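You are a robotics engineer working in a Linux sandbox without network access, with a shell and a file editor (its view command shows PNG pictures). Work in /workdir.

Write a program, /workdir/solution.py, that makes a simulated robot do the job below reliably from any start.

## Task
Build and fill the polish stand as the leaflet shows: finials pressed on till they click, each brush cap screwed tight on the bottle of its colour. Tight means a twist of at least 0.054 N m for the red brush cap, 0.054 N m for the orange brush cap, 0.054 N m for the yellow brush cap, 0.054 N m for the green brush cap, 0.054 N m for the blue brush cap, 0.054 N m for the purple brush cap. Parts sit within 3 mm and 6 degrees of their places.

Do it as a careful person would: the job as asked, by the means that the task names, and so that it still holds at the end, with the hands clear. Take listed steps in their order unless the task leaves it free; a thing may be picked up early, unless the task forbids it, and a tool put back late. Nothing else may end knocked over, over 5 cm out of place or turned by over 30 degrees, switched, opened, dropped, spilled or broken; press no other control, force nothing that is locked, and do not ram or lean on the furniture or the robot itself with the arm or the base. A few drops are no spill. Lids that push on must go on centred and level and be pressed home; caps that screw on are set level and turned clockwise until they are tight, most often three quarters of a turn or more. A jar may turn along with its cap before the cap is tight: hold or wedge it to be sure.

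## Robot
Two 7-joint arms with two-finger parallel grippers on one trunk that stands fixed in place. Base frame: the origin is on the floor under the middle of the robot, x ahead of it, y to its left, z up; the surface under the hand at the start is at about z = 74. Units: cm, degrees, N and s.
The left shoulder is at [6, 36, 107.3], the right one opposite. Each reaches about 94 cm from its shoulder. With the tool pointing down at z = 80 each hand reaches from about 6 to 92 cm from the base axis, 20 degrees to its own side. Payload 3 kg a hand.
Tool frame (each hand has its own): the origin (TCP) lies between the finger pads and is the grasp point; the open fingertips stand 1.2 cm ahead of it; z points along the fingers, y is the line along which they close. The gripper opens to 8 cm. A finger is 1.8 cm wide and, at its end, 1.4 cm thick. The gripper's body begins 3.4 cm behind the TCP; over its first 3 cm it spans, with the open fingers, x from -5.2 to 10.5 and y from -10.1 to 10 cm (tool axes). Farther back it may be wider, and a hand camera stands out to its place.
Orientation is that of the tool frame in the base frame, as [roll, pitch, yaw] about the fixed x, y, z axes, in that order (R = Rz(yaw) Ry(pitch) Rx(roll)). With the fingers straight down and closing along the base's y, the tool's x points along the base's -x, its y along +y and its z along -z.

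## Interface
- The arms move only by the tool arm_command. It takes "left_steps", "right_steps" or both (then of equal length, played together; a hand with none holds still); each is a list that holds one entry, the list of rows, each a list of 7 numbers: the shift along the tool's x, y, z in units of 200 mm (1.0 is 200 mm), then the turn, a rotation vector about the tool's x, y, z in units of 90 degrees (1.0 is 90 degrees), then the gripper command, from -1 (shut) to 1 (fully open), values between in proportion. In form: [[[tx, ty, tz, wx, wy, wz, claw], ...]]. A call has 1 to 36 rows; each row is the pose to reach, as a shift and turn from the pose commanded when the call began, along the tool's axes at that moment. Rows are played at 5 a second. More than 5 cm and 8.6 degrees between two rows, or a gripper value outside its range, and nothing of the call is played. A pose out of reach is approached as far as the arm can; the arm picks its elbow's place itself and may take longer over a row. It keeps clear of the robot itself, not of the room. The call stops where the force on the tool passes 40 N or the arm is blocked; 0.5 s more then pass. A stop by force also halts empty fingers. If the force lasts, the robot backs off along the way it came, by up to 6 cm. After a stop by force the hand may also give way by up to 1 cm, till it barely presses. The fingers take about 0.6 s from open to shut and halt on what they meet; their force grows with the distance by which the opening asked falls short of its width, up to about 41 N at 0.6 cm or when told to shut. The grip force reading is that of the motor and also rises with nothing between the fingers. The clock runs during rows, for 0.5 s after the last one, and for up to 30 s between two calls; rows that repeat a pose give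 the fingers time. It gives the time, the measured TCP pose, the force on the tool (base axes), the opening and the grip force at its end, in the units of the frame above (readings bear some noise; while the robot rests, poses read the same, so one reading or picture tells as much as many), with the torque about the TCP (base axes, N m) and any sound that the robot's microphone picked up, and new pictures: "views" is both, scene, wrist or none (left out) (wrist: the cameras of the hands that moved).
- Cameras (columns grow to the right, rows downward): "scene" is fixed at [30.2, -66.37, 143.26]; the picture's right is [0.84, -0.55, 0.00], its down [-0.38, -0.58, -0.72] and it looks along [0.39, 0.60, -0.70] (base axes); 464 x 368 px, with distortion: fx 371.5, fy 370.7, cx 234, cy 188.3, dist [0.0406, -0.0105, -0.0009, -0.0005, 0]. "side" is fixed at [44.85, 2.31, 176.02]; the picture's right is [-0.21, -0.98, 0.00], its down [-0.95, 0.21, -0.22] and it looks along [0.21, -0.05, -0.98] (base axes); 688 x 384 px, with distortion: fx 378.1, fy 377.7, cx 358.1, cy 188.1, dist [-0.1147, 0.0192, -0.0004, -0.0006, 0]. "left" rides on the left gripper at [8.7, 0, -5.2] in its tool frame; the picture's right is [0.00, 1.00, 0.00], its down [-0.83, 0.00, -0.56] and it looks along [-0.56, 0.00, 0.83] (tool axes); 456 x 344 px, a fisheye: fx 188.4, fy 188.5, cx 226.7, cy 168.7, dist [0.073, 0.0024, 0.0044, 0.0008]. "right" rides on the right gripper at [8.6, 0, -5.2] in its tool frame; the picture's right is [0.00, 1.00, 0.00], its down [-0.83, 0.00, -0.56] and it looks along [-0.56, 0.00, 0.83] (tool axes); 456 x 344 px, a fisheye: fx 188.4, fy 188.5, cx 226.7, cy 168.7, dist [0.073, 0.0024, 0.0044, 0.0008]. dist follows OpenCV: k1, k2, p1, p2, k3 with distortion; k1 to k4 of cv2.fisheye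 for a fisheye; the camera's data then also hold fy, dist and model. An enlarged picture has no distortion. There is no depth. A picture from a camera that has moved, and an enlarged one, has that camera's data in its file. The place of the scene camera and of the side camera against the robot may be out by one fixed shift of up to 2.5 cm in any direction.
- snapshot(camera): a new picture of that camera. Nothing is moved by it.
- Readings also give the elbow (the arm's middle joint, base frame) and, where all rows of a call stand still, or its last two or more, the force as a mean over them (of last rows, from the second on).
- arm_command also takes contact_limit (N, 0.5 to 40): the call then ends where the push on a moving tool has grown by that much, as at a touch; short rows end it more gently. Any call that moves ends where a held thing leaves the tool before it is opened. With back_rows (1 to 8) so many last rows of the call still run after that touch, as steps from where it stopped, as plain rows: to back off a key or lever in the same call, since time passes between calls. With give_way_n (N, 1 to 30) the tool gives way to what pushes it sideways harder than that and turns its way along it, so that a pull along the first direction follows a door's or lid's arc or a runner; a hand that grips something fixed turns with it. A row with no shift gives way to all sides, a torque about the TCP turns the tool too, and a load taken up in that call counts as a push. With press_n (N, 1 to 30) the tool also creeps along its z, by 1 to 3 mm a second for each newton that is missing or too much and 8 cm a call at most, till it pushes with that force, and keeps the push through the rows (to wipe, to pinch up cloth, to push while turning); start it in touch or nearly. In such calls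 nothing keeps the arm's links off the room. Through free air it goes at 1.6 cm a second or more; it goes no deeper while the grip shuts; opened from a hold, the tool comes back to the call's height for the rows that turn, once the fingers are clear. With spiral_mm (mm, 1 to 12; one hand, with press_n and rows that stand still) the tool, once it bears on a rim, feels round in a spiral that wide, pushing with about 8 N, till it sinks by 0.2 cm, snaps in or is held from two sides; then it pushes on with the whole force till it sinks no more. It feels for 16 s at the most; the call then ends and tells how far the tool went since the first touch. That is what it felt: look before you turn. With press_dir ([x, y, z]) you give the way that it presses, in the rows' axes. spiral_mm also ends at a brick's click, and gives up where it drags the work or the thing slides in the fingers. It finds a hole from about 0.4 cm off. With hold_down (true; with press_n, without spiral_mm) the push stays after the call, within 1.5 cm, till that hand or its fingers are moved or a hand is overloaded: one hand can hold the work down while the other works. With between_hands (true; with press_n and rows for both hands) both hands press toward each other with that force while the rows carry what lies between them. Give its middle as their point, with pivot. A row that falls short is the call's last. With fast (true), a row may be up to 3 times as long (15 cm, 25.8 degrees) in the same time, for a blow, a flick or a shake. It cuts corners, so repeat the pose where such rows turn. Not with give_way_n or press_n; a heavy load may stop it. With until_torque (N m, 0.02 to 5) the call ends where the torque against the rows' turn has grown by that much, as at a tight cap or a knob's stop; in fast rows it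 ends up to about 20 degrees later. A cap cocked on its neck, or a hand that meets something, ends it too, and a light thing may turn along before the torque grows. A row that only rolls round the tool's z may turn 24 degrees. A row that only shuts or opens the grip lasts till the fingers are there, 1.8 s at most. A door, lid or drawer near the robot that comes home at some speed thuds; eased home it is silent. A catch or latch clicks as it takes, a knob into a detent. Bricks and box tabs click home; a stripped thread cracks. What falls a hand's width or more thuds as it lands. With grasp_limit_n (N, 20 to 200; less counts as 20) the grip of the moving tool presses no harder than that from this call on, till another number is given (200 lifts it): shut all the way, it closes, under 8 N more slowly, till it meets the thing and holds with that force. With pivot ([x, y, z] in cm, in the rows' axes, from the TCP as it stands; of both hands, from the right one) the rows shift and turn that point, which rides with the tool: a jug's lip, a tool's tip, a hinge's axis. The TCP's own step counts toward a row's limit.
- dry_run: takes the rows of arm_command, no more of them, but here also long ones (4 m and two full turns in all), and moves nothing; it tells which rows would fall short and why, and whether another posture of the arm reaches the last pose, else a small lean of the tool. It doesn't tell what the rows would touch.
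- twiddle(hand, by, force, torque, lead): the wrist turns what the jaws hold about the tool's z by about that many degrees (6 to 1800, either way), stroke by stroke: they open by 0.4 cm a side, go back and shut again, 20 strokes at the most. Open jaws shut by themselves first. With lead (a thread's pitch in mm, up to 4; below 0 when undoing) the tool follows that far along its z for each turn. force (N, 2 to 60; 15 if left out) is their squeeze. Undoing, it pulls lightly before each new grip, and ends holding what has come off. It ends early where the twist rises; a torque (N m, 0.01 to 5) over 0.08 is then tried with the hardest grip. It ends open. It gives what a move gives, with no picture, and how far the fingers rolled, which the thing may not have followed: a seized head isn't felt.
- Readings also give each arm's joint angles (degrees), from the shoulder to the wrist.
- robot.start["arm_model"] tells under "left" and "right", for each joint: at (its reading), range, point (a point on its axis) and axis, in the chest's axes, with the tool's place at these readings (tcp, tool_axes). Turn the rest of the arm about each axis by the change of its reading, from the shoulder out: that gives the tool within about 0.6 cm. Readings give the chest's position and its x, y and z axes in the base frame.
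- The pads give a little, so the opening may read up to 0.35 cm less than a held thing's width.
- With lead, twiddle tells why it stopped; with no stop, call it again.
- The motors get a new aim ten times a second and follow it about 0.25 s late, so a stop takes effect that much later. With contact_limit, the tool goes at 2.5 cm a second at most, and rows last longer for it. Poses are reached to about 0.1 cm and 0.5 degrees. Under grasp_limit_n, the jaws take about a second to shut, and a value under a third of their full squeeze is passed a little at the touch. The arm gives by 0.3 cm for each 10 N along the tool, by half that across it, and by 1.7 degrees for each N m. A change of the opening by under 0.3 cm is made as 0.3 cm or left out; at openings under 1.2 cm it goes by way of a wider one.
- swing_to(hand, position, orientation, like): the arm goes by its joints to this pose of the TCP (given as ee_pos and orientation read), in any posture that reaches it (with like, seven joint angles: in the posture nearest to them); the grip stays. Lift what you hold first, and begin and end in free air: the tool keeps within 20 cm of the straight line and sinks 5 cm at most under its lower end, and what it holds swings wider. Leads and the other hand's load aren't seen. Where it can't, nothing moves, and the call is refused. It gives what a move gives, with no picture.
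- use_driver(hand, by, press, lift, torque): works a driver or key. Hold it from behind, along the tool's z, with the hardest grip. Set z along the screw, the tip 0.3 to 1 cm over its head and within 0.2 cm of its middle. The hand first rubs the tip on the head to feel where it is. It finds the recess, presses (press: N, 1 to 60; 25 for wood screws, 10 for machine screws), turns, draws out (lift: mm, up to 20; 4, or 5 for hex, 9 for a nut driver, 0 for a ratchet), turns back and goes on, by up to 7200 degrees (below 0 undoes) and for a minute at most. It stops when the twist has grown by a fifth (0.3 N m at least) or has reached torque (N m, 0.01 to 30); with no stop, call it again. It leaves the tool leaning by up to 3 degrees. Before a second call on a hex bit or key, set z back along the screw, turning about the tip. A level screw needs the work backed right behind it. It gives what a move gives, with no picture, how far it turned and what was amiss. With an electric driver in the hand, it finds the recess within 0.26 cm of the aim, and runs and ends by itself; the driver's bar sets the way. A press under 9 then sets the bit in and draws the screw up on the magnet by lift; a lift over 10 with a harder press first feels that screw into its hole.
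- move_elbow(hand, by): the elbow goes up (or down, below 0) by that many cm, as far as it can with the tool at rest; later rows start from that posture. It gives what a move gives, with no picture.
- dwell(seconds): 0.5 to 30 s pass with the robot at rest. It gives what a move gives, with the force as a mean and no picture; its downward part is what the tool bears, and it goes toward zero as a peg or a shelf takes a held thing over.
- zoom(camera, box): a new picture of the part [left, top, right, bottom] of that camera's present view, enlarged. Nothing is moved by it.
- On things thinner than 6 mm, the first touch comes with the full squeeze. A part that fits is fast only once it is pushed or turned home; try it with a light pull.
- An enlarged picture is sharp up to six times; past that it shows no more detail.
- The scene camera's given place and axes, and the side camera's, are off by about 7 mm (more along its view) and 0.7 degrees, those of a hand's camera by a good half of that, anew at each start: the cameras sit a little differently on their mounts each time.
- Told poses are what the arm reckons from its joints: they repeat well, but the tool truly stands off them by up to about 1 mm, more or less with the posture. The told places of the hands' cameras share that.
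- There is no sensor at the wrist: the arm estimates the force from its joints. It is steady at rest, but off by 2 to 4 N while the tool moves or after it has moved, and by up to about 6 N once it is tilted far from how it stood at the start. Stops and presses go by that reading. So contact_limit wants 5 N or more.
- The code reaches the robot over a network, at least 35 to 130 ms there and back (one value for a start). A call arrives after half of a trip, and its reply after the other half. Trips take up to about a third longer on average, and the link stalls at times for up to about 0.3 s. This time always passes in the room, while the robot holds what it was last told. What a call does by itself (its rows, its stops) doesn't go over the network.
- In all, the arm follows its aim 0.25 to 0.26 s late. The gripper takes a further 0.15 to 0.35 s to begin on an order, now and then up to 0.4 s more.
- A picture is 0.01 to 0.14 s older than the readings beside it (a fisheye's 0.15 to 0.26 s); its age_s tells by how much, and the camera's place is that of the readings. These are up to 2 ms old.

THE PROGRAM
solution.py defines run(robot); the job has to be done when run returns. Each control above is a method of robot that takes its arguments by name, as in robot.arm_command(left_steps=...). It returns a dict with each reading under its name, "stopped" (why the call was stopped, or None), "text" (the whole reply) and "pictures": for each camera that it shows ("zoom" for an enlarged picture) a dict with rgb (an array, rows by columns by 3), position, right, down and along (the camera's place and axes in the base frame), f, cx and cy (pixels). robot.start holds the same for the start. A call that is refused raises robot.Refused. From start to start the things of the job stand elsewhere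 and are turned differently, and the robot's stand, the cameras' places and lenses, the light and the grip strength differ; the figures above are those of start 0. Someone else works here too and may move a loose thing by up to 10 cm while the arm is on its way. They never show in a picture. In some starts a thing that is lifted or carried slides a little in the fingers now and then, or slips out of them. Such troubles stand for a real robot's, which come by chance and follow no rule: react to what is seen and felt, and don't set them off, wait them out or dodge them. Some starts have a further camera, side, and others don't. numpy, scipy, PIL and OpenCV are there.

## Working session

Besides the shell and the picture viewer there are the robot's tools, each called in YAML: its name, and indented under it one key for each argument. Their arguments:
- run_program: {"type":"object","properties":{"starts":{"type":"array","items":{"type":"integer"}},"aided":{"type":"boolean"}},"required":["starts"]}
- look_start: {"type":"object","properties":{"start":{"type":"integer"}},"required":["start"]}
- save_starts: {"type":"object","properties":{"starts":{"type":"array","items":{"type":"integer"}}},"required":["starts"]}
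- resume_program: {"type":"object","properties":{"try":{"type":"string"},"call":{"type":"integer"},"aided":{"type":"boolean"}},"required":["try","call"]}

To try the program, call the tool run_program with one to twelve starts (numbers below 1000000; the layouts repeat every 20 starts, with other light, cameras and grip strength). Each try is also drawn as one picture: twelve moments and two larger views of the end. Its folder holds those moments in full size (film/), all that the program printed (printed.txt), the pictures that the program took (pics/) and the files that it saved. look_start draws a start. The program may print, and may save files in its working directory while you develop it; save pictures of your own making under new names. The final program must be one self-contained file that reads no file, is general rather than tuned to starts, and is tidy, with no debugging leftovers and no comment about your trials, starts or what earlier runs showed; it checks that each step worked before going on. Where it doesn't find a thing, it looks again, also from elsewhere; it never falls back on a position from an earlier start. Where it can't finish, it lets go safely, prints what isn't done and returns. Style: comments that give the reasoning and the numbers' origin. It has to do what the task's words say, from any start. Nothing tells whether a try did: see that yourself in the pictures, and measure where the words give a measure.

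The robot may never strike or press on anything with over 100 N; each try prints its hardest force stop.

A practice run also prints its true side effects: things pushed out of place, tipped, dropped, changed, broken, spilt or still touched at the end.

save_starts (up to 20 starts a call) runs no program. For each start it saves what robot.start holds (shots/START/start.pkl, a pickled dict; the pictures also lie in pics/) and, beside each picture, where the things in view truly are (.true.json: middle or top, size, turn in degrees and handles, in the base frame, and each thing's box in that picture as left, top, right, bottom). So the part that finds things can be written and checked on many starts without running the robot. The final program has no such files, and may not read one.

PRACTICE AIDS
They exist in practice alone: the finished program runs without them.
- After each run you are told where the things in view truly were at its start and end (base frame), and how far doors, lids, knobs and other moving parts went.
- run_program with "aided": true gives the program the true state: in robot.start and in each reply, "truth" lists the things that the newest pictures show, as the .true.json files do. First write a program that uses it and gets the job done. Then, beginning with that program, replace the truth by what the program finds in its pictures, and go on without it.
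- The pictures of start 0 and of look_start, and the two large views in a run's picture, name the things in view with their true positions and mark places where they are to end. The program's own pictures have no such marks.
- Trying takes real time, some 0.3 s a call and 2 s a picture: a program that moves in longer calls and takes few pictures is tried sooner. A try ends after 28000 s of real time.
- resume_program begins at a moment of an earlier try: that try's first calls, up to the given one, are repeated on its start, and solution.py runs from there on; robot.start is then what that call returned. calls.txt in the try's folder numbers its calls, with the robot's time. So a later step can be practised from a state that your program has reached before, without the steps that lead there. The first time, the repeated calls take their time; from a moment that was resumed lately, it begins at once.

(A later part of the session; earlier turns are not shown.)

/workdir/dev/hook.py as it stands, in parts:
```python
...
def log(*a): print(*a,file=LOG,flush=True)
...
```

run_program:
  starts: [140,141,142,143,144,145,146,147,149,151,155,159]

```text
start 140: the program ran to its end; ended at 1844 s after 689 calls; force stops 0; side effects: none; picture: runs/039_start140/film.png
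truly, at the start (base frame, cm): marble slab middle [62.2, -4.9, 78.0], turned -88.0 degrees; riser block middle [74.8, -27.4, 75.7], turned -90.0 degrees; well bar middle [48.9, -33.4, 74.7], turned -88.0 degrees; well bar middle [67.7, -33.1, 74.7], turned -88.0 degrees; colour sign middle [93.0, 7.7, 82.6], turned -100.0 degrees; red polish bottle middle [66.1, 15.7, 76.3], turned -91.0 degrees; orange polish bottle middle [53.3, 10.8, 76.3], turned -63.0 degrees; yellow polish bottle middle [65.7, 30.5, 76.3], turned -117.0 degrees; green polish bottle middle [65.4, 24.6, 76.3], turned -60.0 degrees; blue polish bottle middle [48.5, 16.8, 76.3], turned -67.0 degrees; purple polish bottle middle [78.4, -2.1, 76.3], turned -92.0 degrees; brass finial middle [75.1, -6.4, 74.9], turned -79.0 degrees; brass finial middle [80.2, -23.3, 74.9], turned -62.0 degrees; red brush cap middle [76.0, 22.2, 77.8], turned -87.0 degrees; orange brush cap middle [76.6, 9.6, 77.8], turned -87.0 degrees; yellow brush cap middle [75.6, 30.6, 77.8], turned -87.0 degrees
truly, at the end (base frame, cm): marble slab middle [62.2, -4.9, 78.0], turned -88.0 degrees; riser block middle [63.4, -5.0, 77.9], turned -88.0 degrees; well bar middle [57.1, -5.1, 76.9], turned -88.0 degrees; well bar middle [63.4, -4.9, 80.3], turned -88.0 degrees; colour sign middle [93.0, 7.7, 82.6], turned -100.0 degrees; red polish bottle middle [65.6, 10.3, 75.3], turned 71.0 degrees; orange polish bottle middle [57.1, -5.2, 78.5], turned 91.0 degrees; yellow polish bottle middle [57.2, -11.1, 78.6], turned 92.0 degrees; green polish bottle middle [63.2, 1.0, 81.9], turned -89.0 degrees; blue polish bottle middle [63.4, -4.9, 81.9], turned -88.0 degrees; purple polish bottle middle [71.9, 2.4, 75.3], turned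 105.0 degrees; brass finial middle [63.6, -14.7, 82.0], turned -62.0 degrees; brass finial middle [63.1, 4.9, 82.0], turned -30.0 degrees; red brush cap middle [76.0, 22.2, 77.8], turned -87.0 degrees; orange brush cap middle [76.6, 9.6, 77.8], turned -87.0 degrees; yellow brush cap middle [75.6, 30.6, 77.8], turned -87.0 degrees
Setback at the green bottle: the green bottle was dropped.
Setback at the green bottle: the green bottle does not sit in its place.
Setback at the blue bottle: the blue bottle was dropped.
Setback at the blue bottle: the right hand was stopped: out of reach.
Setback at the blue bottle: the right hand was stopped: out of reach.
Setback at the purple bottle: the purple bottle was dropped.
Setback at the purple bottle: neither hand can bring the purple bottle to its place.
Setback at the purple bottle: neither hand can bring the purple bottle to its place.
Setback at the purple bottle: neither hand can bring the purple bottle to its place.
Setback at the purple bottle: neither hand can bring the purple bottle to its place.
Setback at the purple bottle: neither hand can bring the purple bottle to its place.
Setback at the purple bottle: neither hand can bring the purple bottle to its place.
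Setback at the purple bottle: neither hand can bring the purple bottle to its place.
FAILED purple bottle neither hand can bring the purple bottle to its place
Setback at the red bottle: the red bottle was dropped.
Setback at the red bottle: neither hand can bring the red bottle to its place.
Setback at the red bottle: neither hand can bring the red bottle to its place.
Setback at the red bottle: neither hand can bring the red bottle to its place.
Setback at the red bottle: neither hand can bring the red bottle to its place.
Setback at the red bottle: neither hand can bring the red bottle to its place.
Setback at the red bottle: neither hand can bring the red bottle to its place.
Setback at the red bottle: neither hand can bring the red bottle to its place.
FAILED red bottle neither hand can bring the red bottle to its place
Setback at the orange bottle: the orange bottle was dropped.
Setback at the yellow bottle: the yellow bottle was dropped.

start 141: the program ran to its end; ended at 1186 s after 568 calls; force stops 0; side effects: none; picture: runs/039_start141/film.png
truly, at the start (base frame, cm): marble slab middle [62.9, -17.1, 78.0], turned -93.0 degrees; riser block middle [74.5, -42.4, 75.7], turned -83.0 degrees; well bar middle [47.7, -39.9, 74.7], turned -85.0 degrees; well bar middle [59.1, -44.2, 74.7], turned -77.0 degrees; colour sign middle [83.3, 3.0, 82.6], turned -108.0 degrees; red polish bottle middle [63.9, 10.6, 76.3], turned -105.0 degrees; orange polish bottle middle [51.1, -2.0, 76.3], turned -100.0 degrees; yellow polish bottle middle [54.6, 15.7, 76.3], turned -116.0 degrees; green polish bottle middle [47.6, 17.1, 76.3], turned -62.0 degrees; blue polish bottle middle [57.2, -1.2, 76.3], turned -111.0 degrees; purple polish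 bottle middle [62.8, 1.4, 76.3], turned -112.0 degrees; brass finial middle [79.8, -21.5, 74.9], turned -69.0 degrees; brass finial middle [82.2, -13.8, 74.9], turned -92.0 degrees; red brush cap middle [73.3, 15.2, 77.8], turned -90.0 degrees; orange brush cap middle [73.4, 2.6, 77.8], turned -90.0 degrees; yellow brush cap middle [73.2, 23.6, 77.8], turned -90.0 degrees
truly, at the end (base frame, cm): marble slab middle [62.9, -17.1, 78.0], turned -93.0 degrees; riser block middle [64.1, -17.2, 77.9], turned -93.0 degrees; well bar middle [58.0, -16.8, 76.9], turned -93.0 degrees; well bar middle [64.2, -17.2, 80.3], turned -93.0 degrees; colour sign middle [83.3, 3.0, 82.6], turned -108.0 degrees; red polish bottle middle [58.4, -10.8, 78.6], turned -93.0 degrees; orange polish bottle middle [58.0, -16.8, 78.5], turned 177.0 degrees; yellow polish bottle middle [57.7, -22.8, 78.6], turned -94.0 degrees; green polish bottle middle [64.6, -11.1, 81.9], turned -93.0 degrees; blue polish bottle middle [64.2, -17.2, 81.9], turned -93.0 degrees; purple polish bottle middle [63.8, -23.1, 81.9], turned 87.0 degrees; brass finial middle [63.5, -27.0, 82.0], turned -162.0 degrees; brass finial middle [64.7, -7.4, 82.0], turned -50.0 degrees; red brush cap middle [73.3, 15.2, 77.8], turned -90.0 degrees; orange brush cap middle [73.4, 2.6, 77.8], turned -90.0 degrees; yellow brush cap middle [73.2, 23.6, 77.8], turned -90.0 degrees
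Setback at the finial: the finial is not where it was.
Setback at the green bottle: the green bottle was dropped.
Setback at the blue bottle: the blue bottle was dropped.
Setback at the purple bottle: the purple bottle was dropped.
Setback at the purple bottle: the right hand was stopped: out of reach.
Setback at the purple bottle: the purple bottle had to be put down.
Setback at the purple bottle: the purple bottle does not sit in its place.
Setback at the red bottle: the red bottle was dropped.
Setback at the orange bottle: the orange bottle has slipped out of the fingers.
Setback at the orange bottle: the orange bottle was dropped.
Setback at the yellow bottle: the yellow bottle was dropped.

start 142: the program ran to its end; ended at 1005 s after 477 calls; force stops 0; side effects: ps purple on the floor; picture: runs/039_start142/film.png
truly, at the start (base frame, cm): marble slab middle [67.9, -20.0, 78.0], turned -93.0 degrees; riser block middle [78.4, -48.5, 75.7], turned -90.0 degrees; well bar middle [47.4, -37.0, 74.7], turned -93.0 degrees; well bar middle [60.5, -47.7, 74.7], turned -60.0 degrees; colour sign middle [81.3, 2.8, 82.6], turned -89.0 degrees; red polish bottle middle [65.1, -3.7, 76.3], turned -123.0 degrees; orange polish bottle middle [50.3, -7.4, 76.3], turned -122.0 degrees; yellow polish bottle middle [67.2, 18.8, 76.3], turned -69.0 degrees; green polish bottle middle [66.0, 9.4, 76.3], turned -126.0 degrees; blue polish bottle middle [49.2, 4.4, 76.3], turned -94.0 degrees; purple polish bottle middle [55.7, -1.2, 76.3], turned -63.0 degrees; brass finial middle [79.1, -17.2, 74.9], turned -115.0 degrees; brass finial middle [79.3, -22.1, 74.9], turned -89.0 degrees; red brush cap middle [74.2, 13.4, 77.8], turned -88.0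 degrees; orange brush cap middle [74.6, 0.8, 77.8], turned -88.0 degrees; yellow brush cap middle [73.8, 21.8, 77.8], turned -88.0 degrees
truly, at the end (base frame, cm): marble slab middle [67.9, -20.0, 78.0], turned -93.0 degrees; riser block middle [69.1, -20.1, 77.9], turned -93.0 degrees; well bar middle [63.0, -19.8, 76.9], turned -93.0 degrees; well bar middle [69.1, -20.1, 80.3], turned -93.0 degrees; colour sign middle [81.3, 2.8, 82.6], turned -89.0 degrees; red polish bottle middle [63.2, -13.8, 78.6], turned 177.0 degrees; orange polish bottle middle [63.0, -19.8, 78.5], turned 177.0 degrees; yellow polish bottle middle [62.7, -25.8, 78.6], turned -3.0 degrees; green polish bottle middle [69.4, -14.1, 81.9], turned -93.0 degrees; blue polish bottle middle [49.1, -40.2, 75.3], turned 179.0 degrees; purple polish bottle middle [56.2, 87.3, 1.3], turned 68.0 degrees; brass finial middle [68.6, -29.9, 82.0], turned 152.0 degrees; brass finial middle [69.5, -10.3, 82.0], turned -167.0 degrees; red brush cap middle [74.2, 13.4, 77.8], turned -88.0 degrees; orange brush cap middle [74.6, 0.8, 77.8], turned -88.0 degrees; yellow brush cap middle [73.8, 21.8, 77.8], turned -88.0 degrees
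Setback at the green bottle: the green bottle was dropped.
Setback at the blue bottle: the blue bottle was dropped.
Setback at the blue bottle: the right hand was stopped: out of reach.
Setback at the blue bottle: the right hand was stopped: out of reach.
Setback at the blue bottle: the right hand was stopped: out of reach.
Setback at the blue bottle: the right hand was stopped: out of reach.
Setback at the blue bottle: the right hand was stopped: out of reach.
Setback at the blue bottle: the right hand was stopped: out of reach.
Setback at the blue bottle: the right hand was stopped: out of reach.
FAILED blue bottle the right hand was stopped: out of reach
Setback at the purple bottle: the purple bottle was dropped.
Setback at the purple bottle: no free way for the right hand.
Setback at the purple bottle: no free way for the right hand.
Setback at the purple bottle: no free way for the right hand.
Setback at the purple bottle: no free way for the right hand.
Setback at the purple bottle: no free way for the right hand.
Setback at the purple bottle: no free way for the right hand.
Setback at the purple bottle: no free way for the right hand.
FAILED purple bottle no free way for the right hand
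Setback at the red bottle: the red bottle was dropped.
Setback at the red bottle: the red bottle has slipped out of the fingers.
Setback at the orange bottle: the orange bottle was dropped.
Setback at the yellow bottle: the yellow bottle was dropped.

start 143: the program ran to its end; ended at 1218 s after 582 calls; force stops 0; side effects: none; picture: runs/039_start143/film.png
truly, at the start (base frame, cm): marble slab middle [61.9, -17.4, 78.0], turned -92.0 degrees; riser block middle [81.1, -43.0, 75.7], turned -73.0 degrees; well bar middle [52.1, -45.3, 74.7], turned -87.0 degrees; well bar middle [62.1, -42.9, 74.7], turned -87.0 degrees; colour sign middle [82.8, -1.3, 82.6], turned -91.0 degrees; red polish bottle middle [54.3, -1.6, 76.3], turned -65.0 degrees; orange polish bottle middle [48.7, -9.0, 76.3], turned -83.0 degrees; yellow polish bottle middle [65.8, 16.4, 76.3], turned -67.0 degrees; green polish bottle middle [54.7, 5.6, 76.3], turned -59.0 degrees; blue polish bottle middle [60.9, 7.6, 76.3], turned -76.0 degrees; purple polish bottle middle [76.2, -9.2, 76.3], turned -63.0 degrees; brass finial middle [77.1, -25.5, 74.9], turned -61.0 degrees; brass finial middle [78.6, -18.9, 74.9], turned -80.0 degrees; red brush cap middle [73.8, 14.6, 77.8], turned -95.0 degrees; orange brush cap middle [72.8, 2.1, 77.8], turned -95.0 degrees; yellow brush cap middle [74.5, 23.0, 77.8], turned -95.0 degrees
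truly, at the end (base frame, cm): marble slab middle [61.9, -17.4, 78.0], turned -92.0 degrees; riser block middle [63.1, -17.4, 77.9], turned -92.0 degrees; well bar middle [56.8, -17.2, 76.9], turned -92.0 degrees; well bar middle [63.0, -17.5, 80.3], turned -92.0 degrees; colour sign middle [82.8, -1.4, 82.6], turned -90.0 degrees; red polish bottle middle [57.0, -11.3, 78.6], turned -92.0 degrees; orange polish bottle middle [56.8, -17.2, 78.5], turned 178.0 degrees; yellow polish bottle middle [56.6, -23.2, 78.6], turned -91.0 degrees; green polish bottle middle [63.3, -11.4, 81.9], turned 88.0 degrees; blue polish bottle middle [63.0, -17.5, 81.9], turned -2.0 degrees; purple polish bottle middle [62.8, -23.5, 81.9], turned -92.0 degrees; brass finial middle [63.4, -7.6, 82.0], turned -47.0 degrees; brass finial middle [62.8, -27.2, 82.0], turned -82.0 degrees; red brush cap middle [73.8, 14.6, 77.8], turned -95.0 degrees; orange brush cap middle [72.8, 2.1, 77.8], turned -95.0 degrees; yellow brush cap middle [74.4, 23.0, 77.8], turned -95.0 degrees
Setback at the green bottle: the green bottle has slipped out of the fingers.
Setback at the green bottle: the green bottle was dropped.
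Setback at the green bottle: the green bottle does not sit in its place.
Setback at the blue bottle: the blue bottle was dropped.
Setback at the purple bottle: the purple bottle was dropped.
Setback at the red bottle: the red bottle was dropped.
Setback at the orange bottle: the orange bottle was dropped.
Setback at the yellow bottle: the yellow bottle was dropped.
Setback at the yellow bottle: the yellow bottle has slipped out of the fingers.
Setback at the yellow bottle: the yellow bottle has slipped out of the fingers.

start 144: the program ran to its end; ended at 1103 s after 519 calls; force stops 0; side effects: none; picture: runs/039_start144/film.png
truly, at the start (base frame, cm): marble slab middle [65.7, -17.1, 78.0], turned -97.0 degrees; riser block middle [75.3, -48.1, 75.7], turned -86.0 degrees; well bar middle [49.1, -43.1, 74.7], turned -78.0 degrees; well bar middle [61.6, -47.8, 74.7], turned -71.0 degrees; colour sign middle [83.6, 7.0, 82.6], turned -86.0 degrees; red polish bottle middle [53.7, 8.4, 76.3], turned -105.0 degrees; orange polish bottle middle [59.6, 2.6, 76.3], turned -73.0 degrees; yellow polish bottle middle [64.1, 10.0, 76.3], turned -86.0 degrees; green polish bottle middle [48.0, 8.5, 76.3], turned -110.0 degrees; blue polish bottle middle [59.8, 8.5, 76.3], turned -85.0 degrees; purple polish bottle middle [65.5, 5.0, 76.3], turned -109.0 degrees; brass finial middle [69.1, -33.2, 74.9], turned -122.0 degrees; brass finial middle [76.9, -33.3, 74.9], turned -79.0 degrees; red brush cap middle [75.3, 15.6, 77.8], turned -95.0 degrees; orange brush cap middle [74.2, 3.0, 77.8], turned -95.0 degrees; yellow brush cap middle [76.0, 23.9, 77.8], turned -95.0 degrees
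truly, at the end (base frame, cm): marble slab middle [65.7, -17.1, 78.0], turned -97.0 degrees; riser block middle [66.9, -17.3, 77.9], turned -97.0 degrees; well bar middle [60.8, -16.5, 76.9], turned -97.0 degrees; well bar middle [66.9, -17.3, 80.3], turned -97.0 degrees; colour sign middle [83.6, 7.0, 82.6], turned -86.0 degrees; red polish bottle middle [61.6, -10.6, 78.6], turned -98.0 degrees; orange polish bottle middle [60.8, -16.6, 78.5], turned 173.0 degrees; yellow polish bottle middle [59.9, -22.4, 78.5], turned -8.0 degrees; green polish bottle middle [67.7, -11.4, 81.9], turned -97.0 degrees; blue polish bottle middle [66.9, -17.4, 81.9], turned 83.0 degrees; purple polish bottle middle [66.2, -23.3, 81.9], turned 172.0 degrees; brass finial middle [68.1, -7.6, 82.0], turned -129.0 degrees; brass finial middle [65.7, -27.0, 82.0], turned -56.0 degrees; red brush cap middle [75.3, 15.6, 77.8], turned -95.0 degrees; orange brush cap middle [74.2, 3.0, 77.8], turned -95.0 degrees; yellow brush cap middle [76.0, 23.9, 77.8], turned -95.0 degrees
Setback at the green bottle: the green bottle was dropped.
Setback at the blue bottle: the blue bottle was dropped.
Setback at the blue bottle: neither hand can bring the blue bottle to its place.
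Setback at the purple bottle: the purple bottle was dropped.
Setback at the purple bottle: the right hand was stopped: stopped in row 8 (right hand): the force on the tool changed by as much as was asked; the commanded pose now lies on the row's line, as far along as the tool got.
Setback at the purple bottle: the purple bottle does not sit in its place.
Setback at the red bottle: the red bottle was dropped.
Setback at the orange bottle: the orange bottle was dropped.
Setback at the yellow bottle: the yellow bottle has slipped out of the fingers.

start 145: the program ran to its end; ended at 1509 s after 616 calls; force stops 0; side effects: none; picture: runs/039_start145/film.png
truly, at the start (base frame, cm): marble slab middle [68.5, -19.4, 78.0], turned -91.0 degrees; riser block middle [78.6, -48.1, 75.7], turned -92.0 degrees; well bar middle [50.3, -42.0, 74.7], turned -74.0 degrees; well bar middle [65.2, -49.6, 74.7], turned -81.0 degrees; colour sign middle [82.5, 7.1, 82.6], turned -101.0 degrees; red polish bottle middle [64.6, 6.7, 76.3], turned -103.0 degrees; orange polish bottle middle [50.2, -11.9, 76.3], turned -107.0 degrees; yellow polish bottle middle [64.1, 18.8, 76.3], turned -79.0 degrees; green polish bottle middle [56.8, 13.1, 76.3], turned -72.0 degrees; blue polish bottle middle [49.4, -0.9, 76.3], turned -59.0 degrees; purple polish bottle middle [55.5, -9.9, 76.3], turned -53.0 degrees; brass finial middle [81.5, -18.5, 74.9], turned -92.0 degrees; brass finial middle [80.8, -30.2, 74.9], turned -124.0 degrees; red brush cap middle [74.3, 13.3, 77.8], turned -92.0 degrees; orange brush cap middle [73.7, 0.7, 77.8], turned -92.0 degrees; yellow brush cap middle [74.6, 21.7, 77.8], turned -92.0 degrees
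truly, at the end (base frame, cm): marble slab middle [68.5, -19.4, 78.0], turned -91.0 degrees; riser block middle [69.7, -19.4, 77.9], turned -91.0 degrees; well bar middle [63.6, -19.3, 76.9], turned -91.0 degrees; well bar middle [69.8, -19.4, 80.3], turned -91.0 degrees; colour sign middle [82.5, 7.1, 82.6], turned -101.0 degrees; red polish bottle middle [63.7, -13.3, 78.6], turned 90.0 degrees; orange polish bottle middle [63.6, -19.3, 78.5], turned -1.0 degrees; yellow polish bottle middle [65.7, -10.2, 78.9], turned 172.0 degrees; green polish bottle middle [69.9, -13.5, 81.9], turned 179.0 degrees; blue polish bottle middle [69.8, -19.4, 81.9], turned -91.0 degrees; purple polish bottle middle [69.7, -25.4, 81.9], turned -91.0 degrees; brass finial middle [69.5, -29.2, 82.0], turned 175.0 degrees; brass finial middle [69.9, -9.6, 82.0], turned -95.0 degrees; red brush cap middle [74.3, 13.3, 77.8], turned -92.0 degrees; orange brush cap middle [73.7, 0.7, 77.8], turned -92.0 degrees; yellow brush cap middle [74.6, 21.7, 77.8], turned -92.0 degrees
Setback at the finial: the finial is not where it was.
Setback at the green bottle: the green bottle was dropped.
Setback at the green bottle: the green bottle does not sit in its place.
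Setback at the blue bottle: the blue bottle was dropped.
Setback at the purple bottle: the purple bottle was dropped.
Setback at the purple bottle: the purple bottle does not sit in its place.
Setback at the red bottle: the red bottle was dropped.
Setback at the red bottle: the right hand was stopped: out of reach.
Setback at the red bottle: the right hand was stopped: out of reach.
Setback at the orange bottle: the orange bottle was dropped.
Setback at the yellow bottle: the yellow bottle was dropped.
Setback at the yellow bottle: neither hand can bring the yellow bottle to its place.
Setback at the yellow bottle: neither hand can bring the yellow bottle to its place.
Setback at the yellow bottle: neither hand can bring the yellow bottle to its place.
Setback at the yellow bottle: neither hand can bring the yellow bottle to its place.
Setback at the yellow bottle: neither hand can bring the yellow bottle to its place.
Setback at the yellow bottle: neither hand can bring the yellow bottle to its place.
Setback at the yellow bottle: neither hand can bring the yellow bottle to its place.
FAILED yellow bottle neither hand can bring the yellow bottle to its place

start 146: the program ran to its end; ended at 3068 s after 998 calls; force stops 0; side effects: none; picture: runs/039_start146/film.png
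truly, at the start (base frame, cm): marble slab middle [67.2, -17.1, 78.0], turned -84.0 degrees; riser block middle [78.8, -42.5, 75.7], turned -92.0 degrees; well bar middle [57.2, -49.7, 74.7], turned -85.0 degrees; well bar middle [69.6, -50.3, 74.7], turned -94.0 degrees; colour sign middle [88.6, 2.3, 82.6], turned -74.0 degrees; red polish bottle middle [67.1, 11.2, 76.3], turned -85.0 degrees; orange polish bottle middle [51.1, -6.0, 76.3], turned -100.0 degrees; yellow polish bottle middle [66.5, 6.2, 76.3], turned -118.0 degrees; green polish bottle middle [49.7, 12.0, 76.3], turned -71.0 degrees; blue polish bottle middle [50.7, 1.9, 76.3], turned -117.0 degrees; purple polish bottle middle [60.1, 3.6, 76.3], turned -90.0 degrees; brass finial middle [80.0, -8.5, 74.9], turned -94.0 degrees; brass finial middle [82.8, -17.8, 74.9], turned -125.0 degrees; red brush cap middle [76.3, 12.9, 77.8], turned -89.0 degrees; orange brush cap middle [76.5, 0.3, 77.8], turned -89.0 degrees; yellow brush cap middle [76.2, 21.3, 77.8], turned -89.0 degrees
truly, at the end (base frame, cm): marble slab middle [67.2, -17.1, 78.0], turned -84.0 degrees; riser block middle [68.4, -17.0, 77.9], turned -84.0 degrees; well bar middle [68.4, -17.0, 80.3], turned -84.0 degrees; well bar middle [62.3, -17.7, 76.9], turned -84.0 degrees; colour sign middle [88.6, 2.3, 82.6], turned -74.0 degrees; red polish bottle middle [93.7, 29.3, 76.4], turned -104.0 degrees; orange polish bottle middle [62.3, -17.7, 78.5], turned -174.0 degrees; yellow polish bottle middle [62.9, -23.6, 78.6], turned -174.0 degrees; green polish bottle middle [67.8, -11.1, 81.9], turned -84.0 degrees; blue polish bottle middle [63.0, -10.3, 78.9], turned -124.0 degrees; purple polish bottle middle [69.0, -22.9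, 81.9], turned -84.0 degrees; brass finial middle [69.4, -26.7, 82.0], turned 152.0 degrees; brass finial middle [67.4, -7.2, 82.0], turned -89.0 degrees; red brush cap middle [76.3, 12.9, 77.8], turned -89.0 degrees; orange brush cap middle [76.5, 0.3, 77.8], turned -89.0 degrees; yellow brush cap middle [76.2, 21.3, 77.8], turned -89.0 degrees
Setback at the green bottle: the green bottle was dropped.
Setback at the green bottle: the green bottle does not sit in its place.
Setback at the blue bottle: the blue bottle was dropped.
Setback at the blue bottle: neither hand can bring the blue bottle to its place.
Setback at the blue bottle: neither hand can bring the blue bottle to its place.
Setback at the blue bottle: neither hand can bring the blue bottle to its place.
Setback at the blue bottle: neither hand can bring the blue bottle to its place.
Setback at the blue bottle: neither hand can bring the blue bottle to its place.
Setback at the blue bottle: neither hand can bring the blue bottle to its place.
Setback at the blue bottle: neither hand can bring the blue bottle to its place.
FAILED blue bottle neither hand can bring the blue bottle to its place
Setback at the purple bottle: the purple bottle was dropped.
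Setback at the red bottle: neither hand can bring the red bottle to its place.
Setback at the red bottle: neither hand can bring the red bottle to its place.
Setback at the red bottle: neither hand can bring the red bottle to its place.
Setback at the red bottle: neither hand can bring the red bottle to its place.
Setback at the red bottle: neither hand can bring the red bottle to its place.
Setback at the red bottle: neither hand can bring the red bottle to its place.
Setback at the red bottle: neither hand can bring the red bottle to its place.
Setback at the red bottle: neither hand can bring the red bottle to its place.
FAILED red bottle neither hand can bring the red bottle to its place
Setback at the orange bottle: the orange bottle was dropped.
Setback at the orange bottle: the orange bottle does not go in.
Setback at the orange bottle: the orange bottle has slipped out of the fingers.
Setback at the yellow bottle: the yellow bottle was dropped.

start 147: the program ran to its end; ended at 1217 s after 560 calls; force stops 0; side effects: none; picture: runs/039_start147/film.png
truly, at the start (base frame, cm): marble slab middle [68.5, -18.1, 78.0], turned -98.0 degrees; riser block middle [80.7, -45.4, 75.7], turned -84.0 degrees; well bar middle [52.4, -47.6, 74.7], turned -101.0 degrees; well bar middle [64.0, -44.4, 74.7], turned -102.0 degrees; colour sign middle [84.9, 3.9, 82.6], turned -100.0 degrees; red polish bottle middle [54.3, 2.9, 76.3], turned -127.0 degrees; orange polish bottle middle [63.9, 6.0, 76.3], turned -92.0 degrees; yellow polish bottle middle [67.2, 10.7, 76.3], turned -93.0 degrees; green polish bottle middle [58.1, 20.4, 76.3], turned -59.0 degrees; blue polish bottle middle [60.2, 11.5, 76.3], turned -67.0 degrees; purple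 polish bottle middle [53.6, -7.4, 76.3], turned -95.0 degrees; brass finial middle [80.5, -18.1, 74.9], turned -97.0 degrees; brass finial middle [81.6, -29.9, 74.9], turned -90.0 degrees; red brush cap middle [75.3, 17.6, 77.8], turned -95.0 degrees; orange brush cap middle [74.2, 5.0, 77.8], turned -95.0 degrees; yellow brush cap middle [76.1, 25.9, 77.8], turned -95.0 degrees
truly, at the end (base frame, cm): marble slab middle [68.5, -18.1, 78.0], turned -98.0 degrees; riser block middle [69.7, -18.3, 77.9], turned 82.0 degrees; well bar middle [69.7, -18.3, 80.3], turned -98.0 degrees; well bar middle [63.5, -17.4, 76.9], turned -98.0 degrees; colour sign middle [84.9, 3.9, 82.6], turned -100.0 degrees; red polish bottle middle [64.3, -11.5, 78.5], turned 172.0 degrees; orange polish bottle middle [63.5, -17.4, 78.5], turned 172.0 degrees; yellow polish bottle middle [62.7, -23.4, 78.6], turned -8.0 degrees; green polish bottle middle [70.5, -12.4, 81.9], turned -97.0 degrees; blue polish bottle middle [69.6, -18.3, 81.9], turned 82.0 degrees; purple polish bottle middle [68.8, -24.3, 81.9], turned 172.0 degrees; brass finial middle [71.0, -8.5, 82.0], turned -165.0 degrees; brass finial middle [68.4, -28.0, 82.0], turned -67.0 degrees; red brush cap middle [75.3, 17.6, 77.8], turned -95.0 degrees; orange brush cap middle [74.2, 5.0, 77.8], turned -95.0 degrees; yellow brush cap middle [76.1, 25.9, 77.8], turned -95.0 degrees
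Setback at the green bottle: the green bottle was dropped.
Setback at the blue bottle: the blue bottle was dropped.
Setback at the blue bottle: the blue bottle is not where it was.
Setback at the blue bottle: the blue bottle is not where it was.
Setback at the purple bottle: the purple bottle was dropped.
Setback at the purple bottle: the purple bottle is not where it was.
Setback at the purple bottle: the purple bottle does not sit in its place.
Setback at the red bottle: the red bottle was dropped.
Setback at the orange bottle: the orange bottle was dropped.
Setback at the yellow bottle: the yellow bottle was dropped.

start 149: the program ran to its end; ended at 1552 s after 610 calls; force stops 0; side effects: none; picture: runs/039_start149/film.png
truly, at the start (base frame, cm): marble slab middle [63.0, -18.3, 78.0], turned -108.0 degrees; riser block middle [78.3, -45.2, 75.7], turned -91.0 degrees; well bar middle [53.9, -48.4, 74.7], turned -91.0 degrees; well bar middle [70.8, -49.2, 74.7], turned -89.0 degrees; colour sign middle [86.4, -0.2, 82.6], turned -87.0 degrees; red polish bottle middle [78.4, -3.2, 76.3], turned -128.0 degrees; orange polish bottle middle [59.1, 1.6, 76.3], turned -119.0 degrees; yellow polish bottle middle [65.4, 17.0, 76.3], turned -68.0 degrees; green polish bottle middle [54.6, 11.2, 76.3], turned -86.0 degrees; blue polish bottle middle [46.1, 4.5, 76.3], turned -97.0 degrees; purple polish bottle middle [63.7, -0.8, 76.3], turned -94.0 degrees; brass finial middle [78.1, -8.3, 74.9], turned -80.0 degrees; brass finial middle [71.5, -34.5, 74.9], turned -102.0 degrees; red brush cap middle [74.2, 15.8, 77.8], turned -83.0 degrees; orange brush cap middle [75.7, 3.3, 77.8], turned -83.0 degrees; yellow brush cap middle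 [73.2, 24.2, 77.8], turned -83.0 degrees
truly, at the end (base frame, cm): marble slab middle [63.0, -18.3, 78.0], turned -108.0 degrees; riser block middle [64.1, -18.7, 77.9], turned -108.0 degrees; well bar middle [58.3, -16.7, 76.9], turned -108.0 degrees; well bar middle [64.1, -18.7, 80.3], turned -108.0 degrees; colour sign middle [86.4, -0.2, 82.6], turned -87.0 degrees; red polish bottle middle [80.7, 6.5, 75.3], turned -102.0 degrees; orange polish bottle middle [62.2, -9.2, 78.9], turned -73.0 degrees; yellow polish bottle middle [56.3, -22.4, 78.6], turned -18.0 degrees; green polish bottle middle [66.0, -13.0, 81.9], turned -108.0 degrees; blue polish bottle middle [64.2, -18.7, 81.9], turned -108.0 degrees; purple polish bottle middle [62.2, -24.5, 81.9], turned -109.0 degrees; brass finial middle [61.0, -28.0, 82.0], turned -53.0 degrees; brass finial middle [67.2, -9.4, 82.0], turned -60.0 degrees; red brush cap middle [74.2, 15.8, 77.8], turned -83.0 degrees; orange brush cap middle [75.7, 3.3, 77.8], turned -83.0 degrees; yellow brush cap middle [73.2, 24.2, 77.8], turned -83.0 degrees
Setback at the green bottle: the green bottle was dropped.
Setback at the blue bottle: the blue bottle was dropped.
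Setback at the purple bottle: the purple bottle was dropped.
Setback at the purple bottle: the purple bottle does not sit in its place.
Setback at the red bottle: the red bottle was dropped.
Setback at the red bottle: neither hand can bring the red bottle to its place.
Setback at the red bottle: neither hand can bring the red bottle to its place.
Setback at the red bottle: neither hand can bring the red bottle to its place.
Setback at the red bottle: neither hand can bring the red bottle to its place.
Setback at the red bottle: neither hand can bring the red bottle to its place.
Setback at the red bottle: neither hand can bring the red bottle to its place.
Setback at the red bottle: neither hand can bring the red bottle to its place.
FAILED red bottle neither hand can bring the red bottle to its place
Setback at the orange bottle: the orange bottle was dropped.
Setback at the orange bottle: neither hand can bring the orange bottle to its place.
Setback at the orange bottle: neither hand can bring the orange bottle to its place.
Setback at the orange bottle: neither hand can bring the orange bottle to its place.
Setback at the orange bottle: the orange bottle is not where it was.
Setback at the orange bottle: neither hand can bring the orange bottle to its place.
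Setback at the orange bottle: neither hand can bring the orange bottle to its place.
Setback at the orange bottle: neither hand can bring the orange bottle to its place.
FAILED orange bottle neither hand can bring the orange bottle to its place
Setback at the yellow bottle: the yellow bottle was dropped.

start 151: the program ran to its end; ended at 1291 s after 533 calls; force stops 0; side effects: none; picture: runs/039_start151/film.png
truly, at the start (base frame, cm): marble slab middle [67.7, -17.2, 78.0], turned -91.0 degrees; riser block middle [82.0, -40.7, 75.7], turned -86.0 degrees; well bar middle [46.9, -40.5, 74.7], turned -123.0 degrees; well bar middle [68.3, -44.7, 74.7], turned -100.0 degrees; colour sign middle [84.7, 7.1, 82.6], turned -98.0 degrees; red polish bottle middle [54.2, 10.6, 76.3], turned -86.0 degrees; orange polish bottle middle [48.6, -1.0, 76.3], turned -95.0 degrees; yellow polish bottle middle [67.2, 16.9, 76.3], turned -86.0 degrees; green polish bottle middle [60.9, 13.2, 76.3], turned -102.0 degrees; blue polish bottle middle [55.6, 2.6, 76.3], turned -115.0 degrees; purple polish bottle middle [64.7, 3.9, 76.3], turned -91.0 degrees; brass finial middle [78.9, -15.4, 74.9], turned -117.0 degrees; brass finial middle [82.4, -25.6, 74.9], turned -96.0 degrees; red brush cap middle [74.7, 14.4, 77.8], turned -82.0 degrees; orange brush cap middle [76.4, 1.9, 77.8], turned -82.0 degrees; yellow brush cap middle [73.5, 22.7, 77.8], turned -82.0 degrees
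truly, at the end (base frame, cm): marble slab middle [67.7, -17.2, 78.0], turned -91.0 degrees; riser block middle [68.9, -17.2, 77.9], turned -91.0 degrees; well bar middle [62.7, -17.1, 76.9], turned -91.0 degrees; well bar middle [68.9, -17.2, 80.3], turned -91.0 degrees; colour sign middle [84.7, 7.1, 82.6], turned -98.0 degrees; red polish bottle middle [62.8, -11.0, 78.6], turned -180.0 degrees; orange polish bottle middle [62.7, -17.1, 78.5], turned -1.0 degrees; yellow polish bottle middle [64.9, -14.9, 80.3], turned -119.0 degrees; green polish bottle middle [68.9, -11.2, 81.9], turned -91.0 degrees; blue polish bottle middle [68.8, -17.2, 81.9], turned 179.0 degrees; purple polish bottle middle [68.8, -23.2, 81.9], turned 0.0 degrees; brass finial middle [68.8, -27.0, 82.0], turned 153.0 degrees; brass finial middle [69.0, -7.4, 82.0], turned -66.0 degrees; red brush cap middle [74.7, 14.4, 77.8], turned -82.0 degrees; orange brush cap middle [76.4, 1.9, 77.8], turned -82.0 degrees; yellow brush cap middle [73.5, 22.7, 77.8], turned -82.0 degrees
Setback at the green bottle: the green bottle was dropped.
Setback at the blue bottle: the blue bottle was dropped.
Setback at the purple bottle: the purple bottle was dropped.
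Setback at the purple bottle: the purple bottle does not sit in its place.
Setback at the red bottle: the red bottle was dropped.
Setback at the orange bottle: the orange bottle was dropped.
Setback at the yellow bottle: the yellow bottle was dropped.
Setback at the yellow bottle: neither hand can bring the yellow bottle to its place.
Setback at the yellow bottle: neither hand can bring the yellow bottle to its place.
Setback at the yellow bottle: neither hand can bring the yellow bottle to its place.
Setback at the yellow bottle: neither hand can bring the yellow bottle to its place.
Setback at the yellow bottle: neither hand can bring the yellow bottle to its place.
Setback at the yellow bottle: neither hand can bring the yellow bottle to its place.
Setback at the yellow bottle: neither hand can bring the yellow bottle to its place.
FAILED yellow bottle neither hand can bring the yellow bottle to its place

start 155: the program ran to its end; ended at 1397 s after 555 calls; force stops 0; side effects: none; picture: runs/039_start155/film.png
truly, at the start (base frame, cm): marble slab middle [61.0, -17.6, 78.0], turned -84.0 degrees; riser block middle [76.3, -44.9, 75.7], turned -89.0 degrees; well bar middle [49.1, -44.0, 74.7], turned -78.0 degrees; well bar middle [68.4, -42.9, 74.7], turned -89.0 degrees; colour sign middle [86.3, 5.1, 82.6], turned -81.0 degrees; red polish bottle middle [64.5, 10.0, 76.3], turned -86.0 degrees; orange polish bottle middle [59.1, 1.7, 76.3], turned -117.0 degrees; yellow polish bottle middle [79.0, 17.7, 76.3], turned -54.0 degrees; green polish bottle middle [53.4, 6.2, 76.3], turned -83.0 degrees; blue polish bottle middle [50.4, -1.0, 76.3], turned -86.0 degrees; purple polish bottle middle [64.2, -0.9, 76.3], turned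 -109.0 degrees; brass finial middle [78.2, -30.6, 74.9], turned -130.0 degrees; brass finial middle [75.1, -25.3, 74.9], turned -90.0 degrees; red brush cap middle [72.5, 13.4, 77.8], turned -90.0 degrees; orange brush cap middle [72.4, 0.8, 77.8], turned -90.0 degrees; yellow brush cap middle [72.5, 21.8, 77.8], turned -90.0 degrees
truly, at the end (base frame, cm): marble slab middle [61.0, -17.6, 78.0], turned -84.0 degrees; riser block middle [62.2, -17.5, 77.9], turned -84.0 degrees; well bar middle [56.1, -18.1, 76.9], turned -84.0 degrees; well bar middle [62.3, -17.4, 80.3], turned -84.0 degrees; colour sign middle [86.3, 5.1, 82.6], turned -81.0 degrees; red polish bottle middle [55.5, -12.2, 78.5], turned -84.0 degrees; orange polish bottle middle [57.3, -15.3, 78.9], turned 49.0 degrees; yellow polish bottle middle [56.7, -24.1, 78.6], turned -174.0 degrees; green polish bottle middle [61.7, -11.5, 81.9], turned -174.0 degrees; blue polish bottle middle [62.3, -17.4, 81.9], turned -85.0 degrees; purple polish bottle middle [62.9, -23.3, 81.9], turned 96.0 degrees; brass finial middle [63.2, -27.2, 82.0], turned -109.0 degrees; brass finial middle [61.2, -7.7, 82.0], turned -70.0 degrees; red brush cap middle [72.5, 13.4, 77.8], turned -90.0 degrees; orange brush cap middle [72.4, 0.8, 77.8], turned -90.0 degrees; yellow brush cap middle [72.5, 21.8, 77.8], turned -90.0 degrees
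Setback at the green bottle: the green bottle is not where it was.
Setback at the green bottle: the green bottle was dropped.
Setback at the blue bottle: the blue bottle was dropped.
Setback at the purple bottle: the purple bottle was dropped.
Setback at the red bottle: the red bottle was dropped.
Setback at the orange bottle: the orange bottle was dropped.
Setback at the orange bottle: neither hand can bring the orange bottle to its place.
Setback at the orange bottle: neither hand can bring the orange bottle to its place.
Setback at the orange bottle: neither hand can bring the orange bottle to its place.
Setback at the orange bottle: neither hand can bring the orange bottle to its place.
Setback at the orange bottle: neither hand can bring the orange bottle to its place.
Setback at the orange bottle: neither hand can bring the orange bottle to its place.
Setback at the orange bottle: neither hand can bring the orange bottle to its place.
FAILED orange bottle neither hand can bring the orange bottle to its place
Setback at the yellow bottle: the yellow bottle was dropped.

start 159: the program ran to its end; ended at 1630 s after 578 calls; force stops 0; side effects: none; picture: runs/039_start159/film.png
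truly, at the start (base frame, cm): marble slab middle [64.5, -17.4, 78.0], turned -99.0 degrees; riser block middle [79.4, -43.5, 75.7], turned -88.0 degrees; well bar middle [47.0, -38.1, 74.7], turned -106.0 degrees; well bar middle [66.8, -48.0, 74.7], turned -104.0 degrees; colour sign middle [86.6, 4.8, 82.6], turned -67.0 degrees; red polish bottle middle [66.7, 8.1, 76.3], turned -77.0 degrees; orange polish bottle middle [50.7, -9.6, 76.3], turned -72.0 degrees; yellow polish bottle middle [64.2, 15.5, 76.3], turned -66.0 degrees; green polish bottle middle [61.5, 20.6, 76.3], turned -82.0 degrees; blue polish bottle middle [52.4, 3.2, 76.3], turned -59.0 degrees; purple polish bottle middle [63.9, 3.0, 76.3], turned -107.0 degrees; brass finial middle [77.5, -21.3, 74.9], turned -75.0 degrees; brass finial middle [77.0, -26.8, 74.9], turned -116.0 degrees; red brush cap middle [72.6, 14.4, 77.8], turned -91.0 degrees; orange brush cap middle [72.2, 1.8, 77.8], turned -91.0 degrees; yellow brush cap middle [72.8, 22.8, 77.8], turned -91.0 degrees
truly, at the end (base frame, cm): marble slab middle [64.5, -17.4, 78.0], turned -99.0 degrees; riser block middle [65.7, -17.6, 77.9], turned -99.0 degrees; well bar middle [59.6, -16.7, 76.9], turned -99.0 degrees; well bar middle [65.7, -17.6, 80.3], turned -99.0 degrees; colour sign middle [86.6, 4.8, 82.6], turned -67.0 degrees; red polish bottle middle [60.6, -10.7, 78.6], turned -99.0 degrees; orange polish bottle middle [59.6, -16.7, 78.5], turned -9.0 degrees; yellow polish bottle middle [58.7, -22.7, 78.6], turned 81.0 degrees; green polish bottle middle [66.8, 15.8, 75.3], turned -91.0 degrees; blue polish bottle middle [65.7, -17.6, 81.9], turned 171.0 degrees; purple polish bottle middle [65.9, -2.9, 75.3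], turned 128.0 degrees; brass finial middle [64.2, -27.3, 82.0], turned -53.0 degrees; brass finial middle [67.1, -7.9, 82.0], turned -95.0 degrees; red brush cap middle [72.6, 14.4, 77.8], turned -92.0 degrees; orange brush cap middle [72.2, 1.8, 77.8], turned -92.0 degrees; yellow brush cap middle [72.8, 22.8, 77.8], turned -92.0 degrees
Setback at the green bottle: the green bottle was dropped.
Setback at the green bottle: neither hand can bring the green bottle to its place.
Setback at the green bottle: neither hand can bring the green bottle to its place.
Setback at the green bottle: neither hand can bring the green bottle to its place.
Setback at the green bottle: neither hand can bring the green bottle to its place.
Setback at the green bottle: neither hand can bring the green bottle to its place.
Setback at the green bottle: neither hand can bring the green bottle to its place.
Setback at the green bottle: neither hand can bring the green bottle to its place.
FAILED green bottle neither hand can bring the green bottle to its place
Setback at the blue bottle: the blue bottle was dropped.
Setback at the purple bottle: the purple bottle was dropped.
Setback at the purple bottle: neither hand can bring the purple bottle to its place.
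Setback at the purple bottle: neither hand can bring the purple bottle to its place.
Setback at the purple bottle: neither hand can bring the purple bottle to its place.
Setback at the purple bottle: neither hand can bring the purple bottle to its place.
Setback at the purple bottle: neither hand can bring the purple bottle to its place.
Setback at the purple bottle: the purple bottle is not where it was.
Setback at the purple bottle: neither hand can bring the purple bottle to its place.
FAILED purple bottle neither hand can bring the purple bottle to its place
Setback at the red bottle: the red bottle was dropped.
Setback at the orange bottle: the orange bottle was dropped.
Setback at the yellow bottle: the yellow bottle was dropped.
```

```bash
cd /workdir && cat > dev/st.sh <<'EOF'
#!/bin/bash
# st.sh RUN STEPNAME [all]: the notes (or all lines) of one step
awk -v n="==== STEP $2" 'index($0,"==== STEP")==1{p=(index($0,n)==1)} p' /workdir/runs/$1/log.txt | grep -E "${3:-^(  >|##|DROP|====)}" | sed -e 's/hardest press of base, trunk or arm so far/HP/' -e "s/{'contact_limit': \([0-9]*\)}/c\1/" -e 's/  */ /g' | cut -c1-${W:-170}
EOF
chmod +x dev/st.sh; for a in "140 purple" "140 red" "149 red" "159 green" "159 purple" "145 yellow" "146 blue" "149 orange" "151 yellow" "155 orange"; do set -- $a; echo "--- $a"; dev/st.sh 039_start$1 "$2 bottle" "^(  > (found|inspect|rake|lay|relay)|DROP)" | head -4; done
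```

```text
--- 140 purple
DROP purple bottle [78.46 -0.3 83.33 29.12 -0.52 4.63]
 > inspect 0.91 [ 72.59 0.24 75.22 -81.29 61.94 80.66] [-0.27 0.96 -0.01]
 > found purple bottle [ 72.59 0.24 75.22 -81.29 61.94 80.66]
 > inspect 0.89 [ 72.58 0.24 75.21 -81.36 61.7 80.61] [-0.27 0.96 -0.01]
--- 140 red
DROP red bottle [ 66.38 17.21 84.63 26.51 -0.36 -16.07]
 > inspect 0.93 [ 66.07 12.6 75.22 76.5 64.93 -75. ] [-0.15 -0.99 -0.01]
 > found red bottle [ 66.07 12.6 75.22 76.5 64.93 -75. ]
 > inspect 0.92 [ 66.06 12.61 75.24 76.39 65.1 -75.07] [-0.15 -0.99 -0.01]
--- 149 red
DROP red bottle [ 77.86 -5.9 88.83 -37.59 -15.81 32.24]
 > inspect 0.87 [78.4 6.9 75.56 10.71 91.7 -8.76] [ 0.98 -0.21 -0.04]
 > found red bottle [78.4 6.9 75.56 10.71 91.7 -8.76]
 > inspect 0.86 [78.38 6.89 75.55 10.47 91.39 -9.05] [ 0.98 -0.21 -0.03]
--- 159 green
DROP green bottle [ 63.04 20.8 80.02 1.61 -26.97 14.58]
 > inspect 0.95 [ 67.75 13.62 75.31 -86.52 57.76 85.46] [-0.39 0.92 -0.02]
 > found green bottle [ 67.75 13.62 75.31 -86.52 57.76 85.46]
 > inspect 0.96 [ 67.75 13.63 75.34 -86.63 57.37 85.47] [-0.39 0.92 -0.01]
--- 159 purple
DROP purple bottle [64.13 -6.63 86.47 -0.5 0.15 42.93]
 > inspect 0.94 [ 67.71 -1.39 75.28 105.45 36.71 -104.56] [-0.78 -0.62 -0.01]
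 > found purple bottle [ 67.71 -1.39 75.28 105.45 36.71 -104.56]
 > inspect 0.93 [ 67.68 -1.4 75.34 104.99 36.5 -105.05] [-0.78 -0.62 0. ]
--- 145 yellow
DROP yellow bottle [ 63.55 -8.6 85.46 -30.18 -1.21 -4.43]
 > inspect 0.84 [ 65.23 -7.85 78.94 64.26 71.86 -62.79] [ 0.13 -0.99 0. ]
 > found yellow bottle [ 65.23 -7.85 78.94 64.26 71.86 -62.79]
 > inspect 0.85 [ 65.24 -7.87 78.91 64.11 71.77 -62.9 ] [ 0.13 -0.99 0. ]
--- 146 blue
DROP blue bottle [59.33 -8.81 88.93 23.93 20.55 79.58]
 > inspect 0.64 [ 61.25 -9.25 76.06 10.77 74.77 -24.41] [ 0.89 -0.37 0.26]
 > inspect 0.92 [ 61.12 -8.99 78.88 27.63 87.57 -27.17] [ 0.82 -0.57 -0.01]
 > found blue bottle [ 61.12 -8.99 78.88 27.63 87.57 -27.17]
--- 149 orange
DROP orange bottle [ 59.48 -11.53 80.38 -14.2 -36.45 134.09]
 > inspect 0.90 [ 59.8 -11.41 78.9 -23.63 88.68 22.99] [ 0.87 0.5 -0.02]
 > found orange bottle [ 59.8 -11.41 78.9 -23.63 88.68 22.99]
 > inspect 0.88 [ 59.8 -11.42 78.84 -23.45 88.5 22.98] [ 0.87 0.49 -0.01]
--- 151 yellow
DROP yellow bottle [ 63.9 -12.3 83.46 0.45 -0. 0.93]
 > inspect 0.95 [ 64.56 -13.06 78.82 47.7 18.23 -16.09] [ 0.17 -0.76 0.63]
 > found yellow bottle [ 64.56 -13.06 78.82 47.7 18.23 -16.09]
 > inspect 0.96 [ 64.54 -13.06 78.85 47.44 18.2 -15.96] [ 0.17 -0.75 0.63]
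--- 155 orange
DROP orange bottle [ 54.48 -16.09 88.35 -4.51 36.79 13.13]
 > inspect 0.89 [ 55.08 -15.86 78.85 -10.76 89.36 10.64] [0.97 0.24 0. ]
 > found orange bottle [ 55.08 -15.86 78.85 -10.76 89.36 10.64]
 > inspect 0.90 [ 55.07 -15.87 78.9 -11.03 90.25 10.53] [ 0.97 0.24 -0.01]
```

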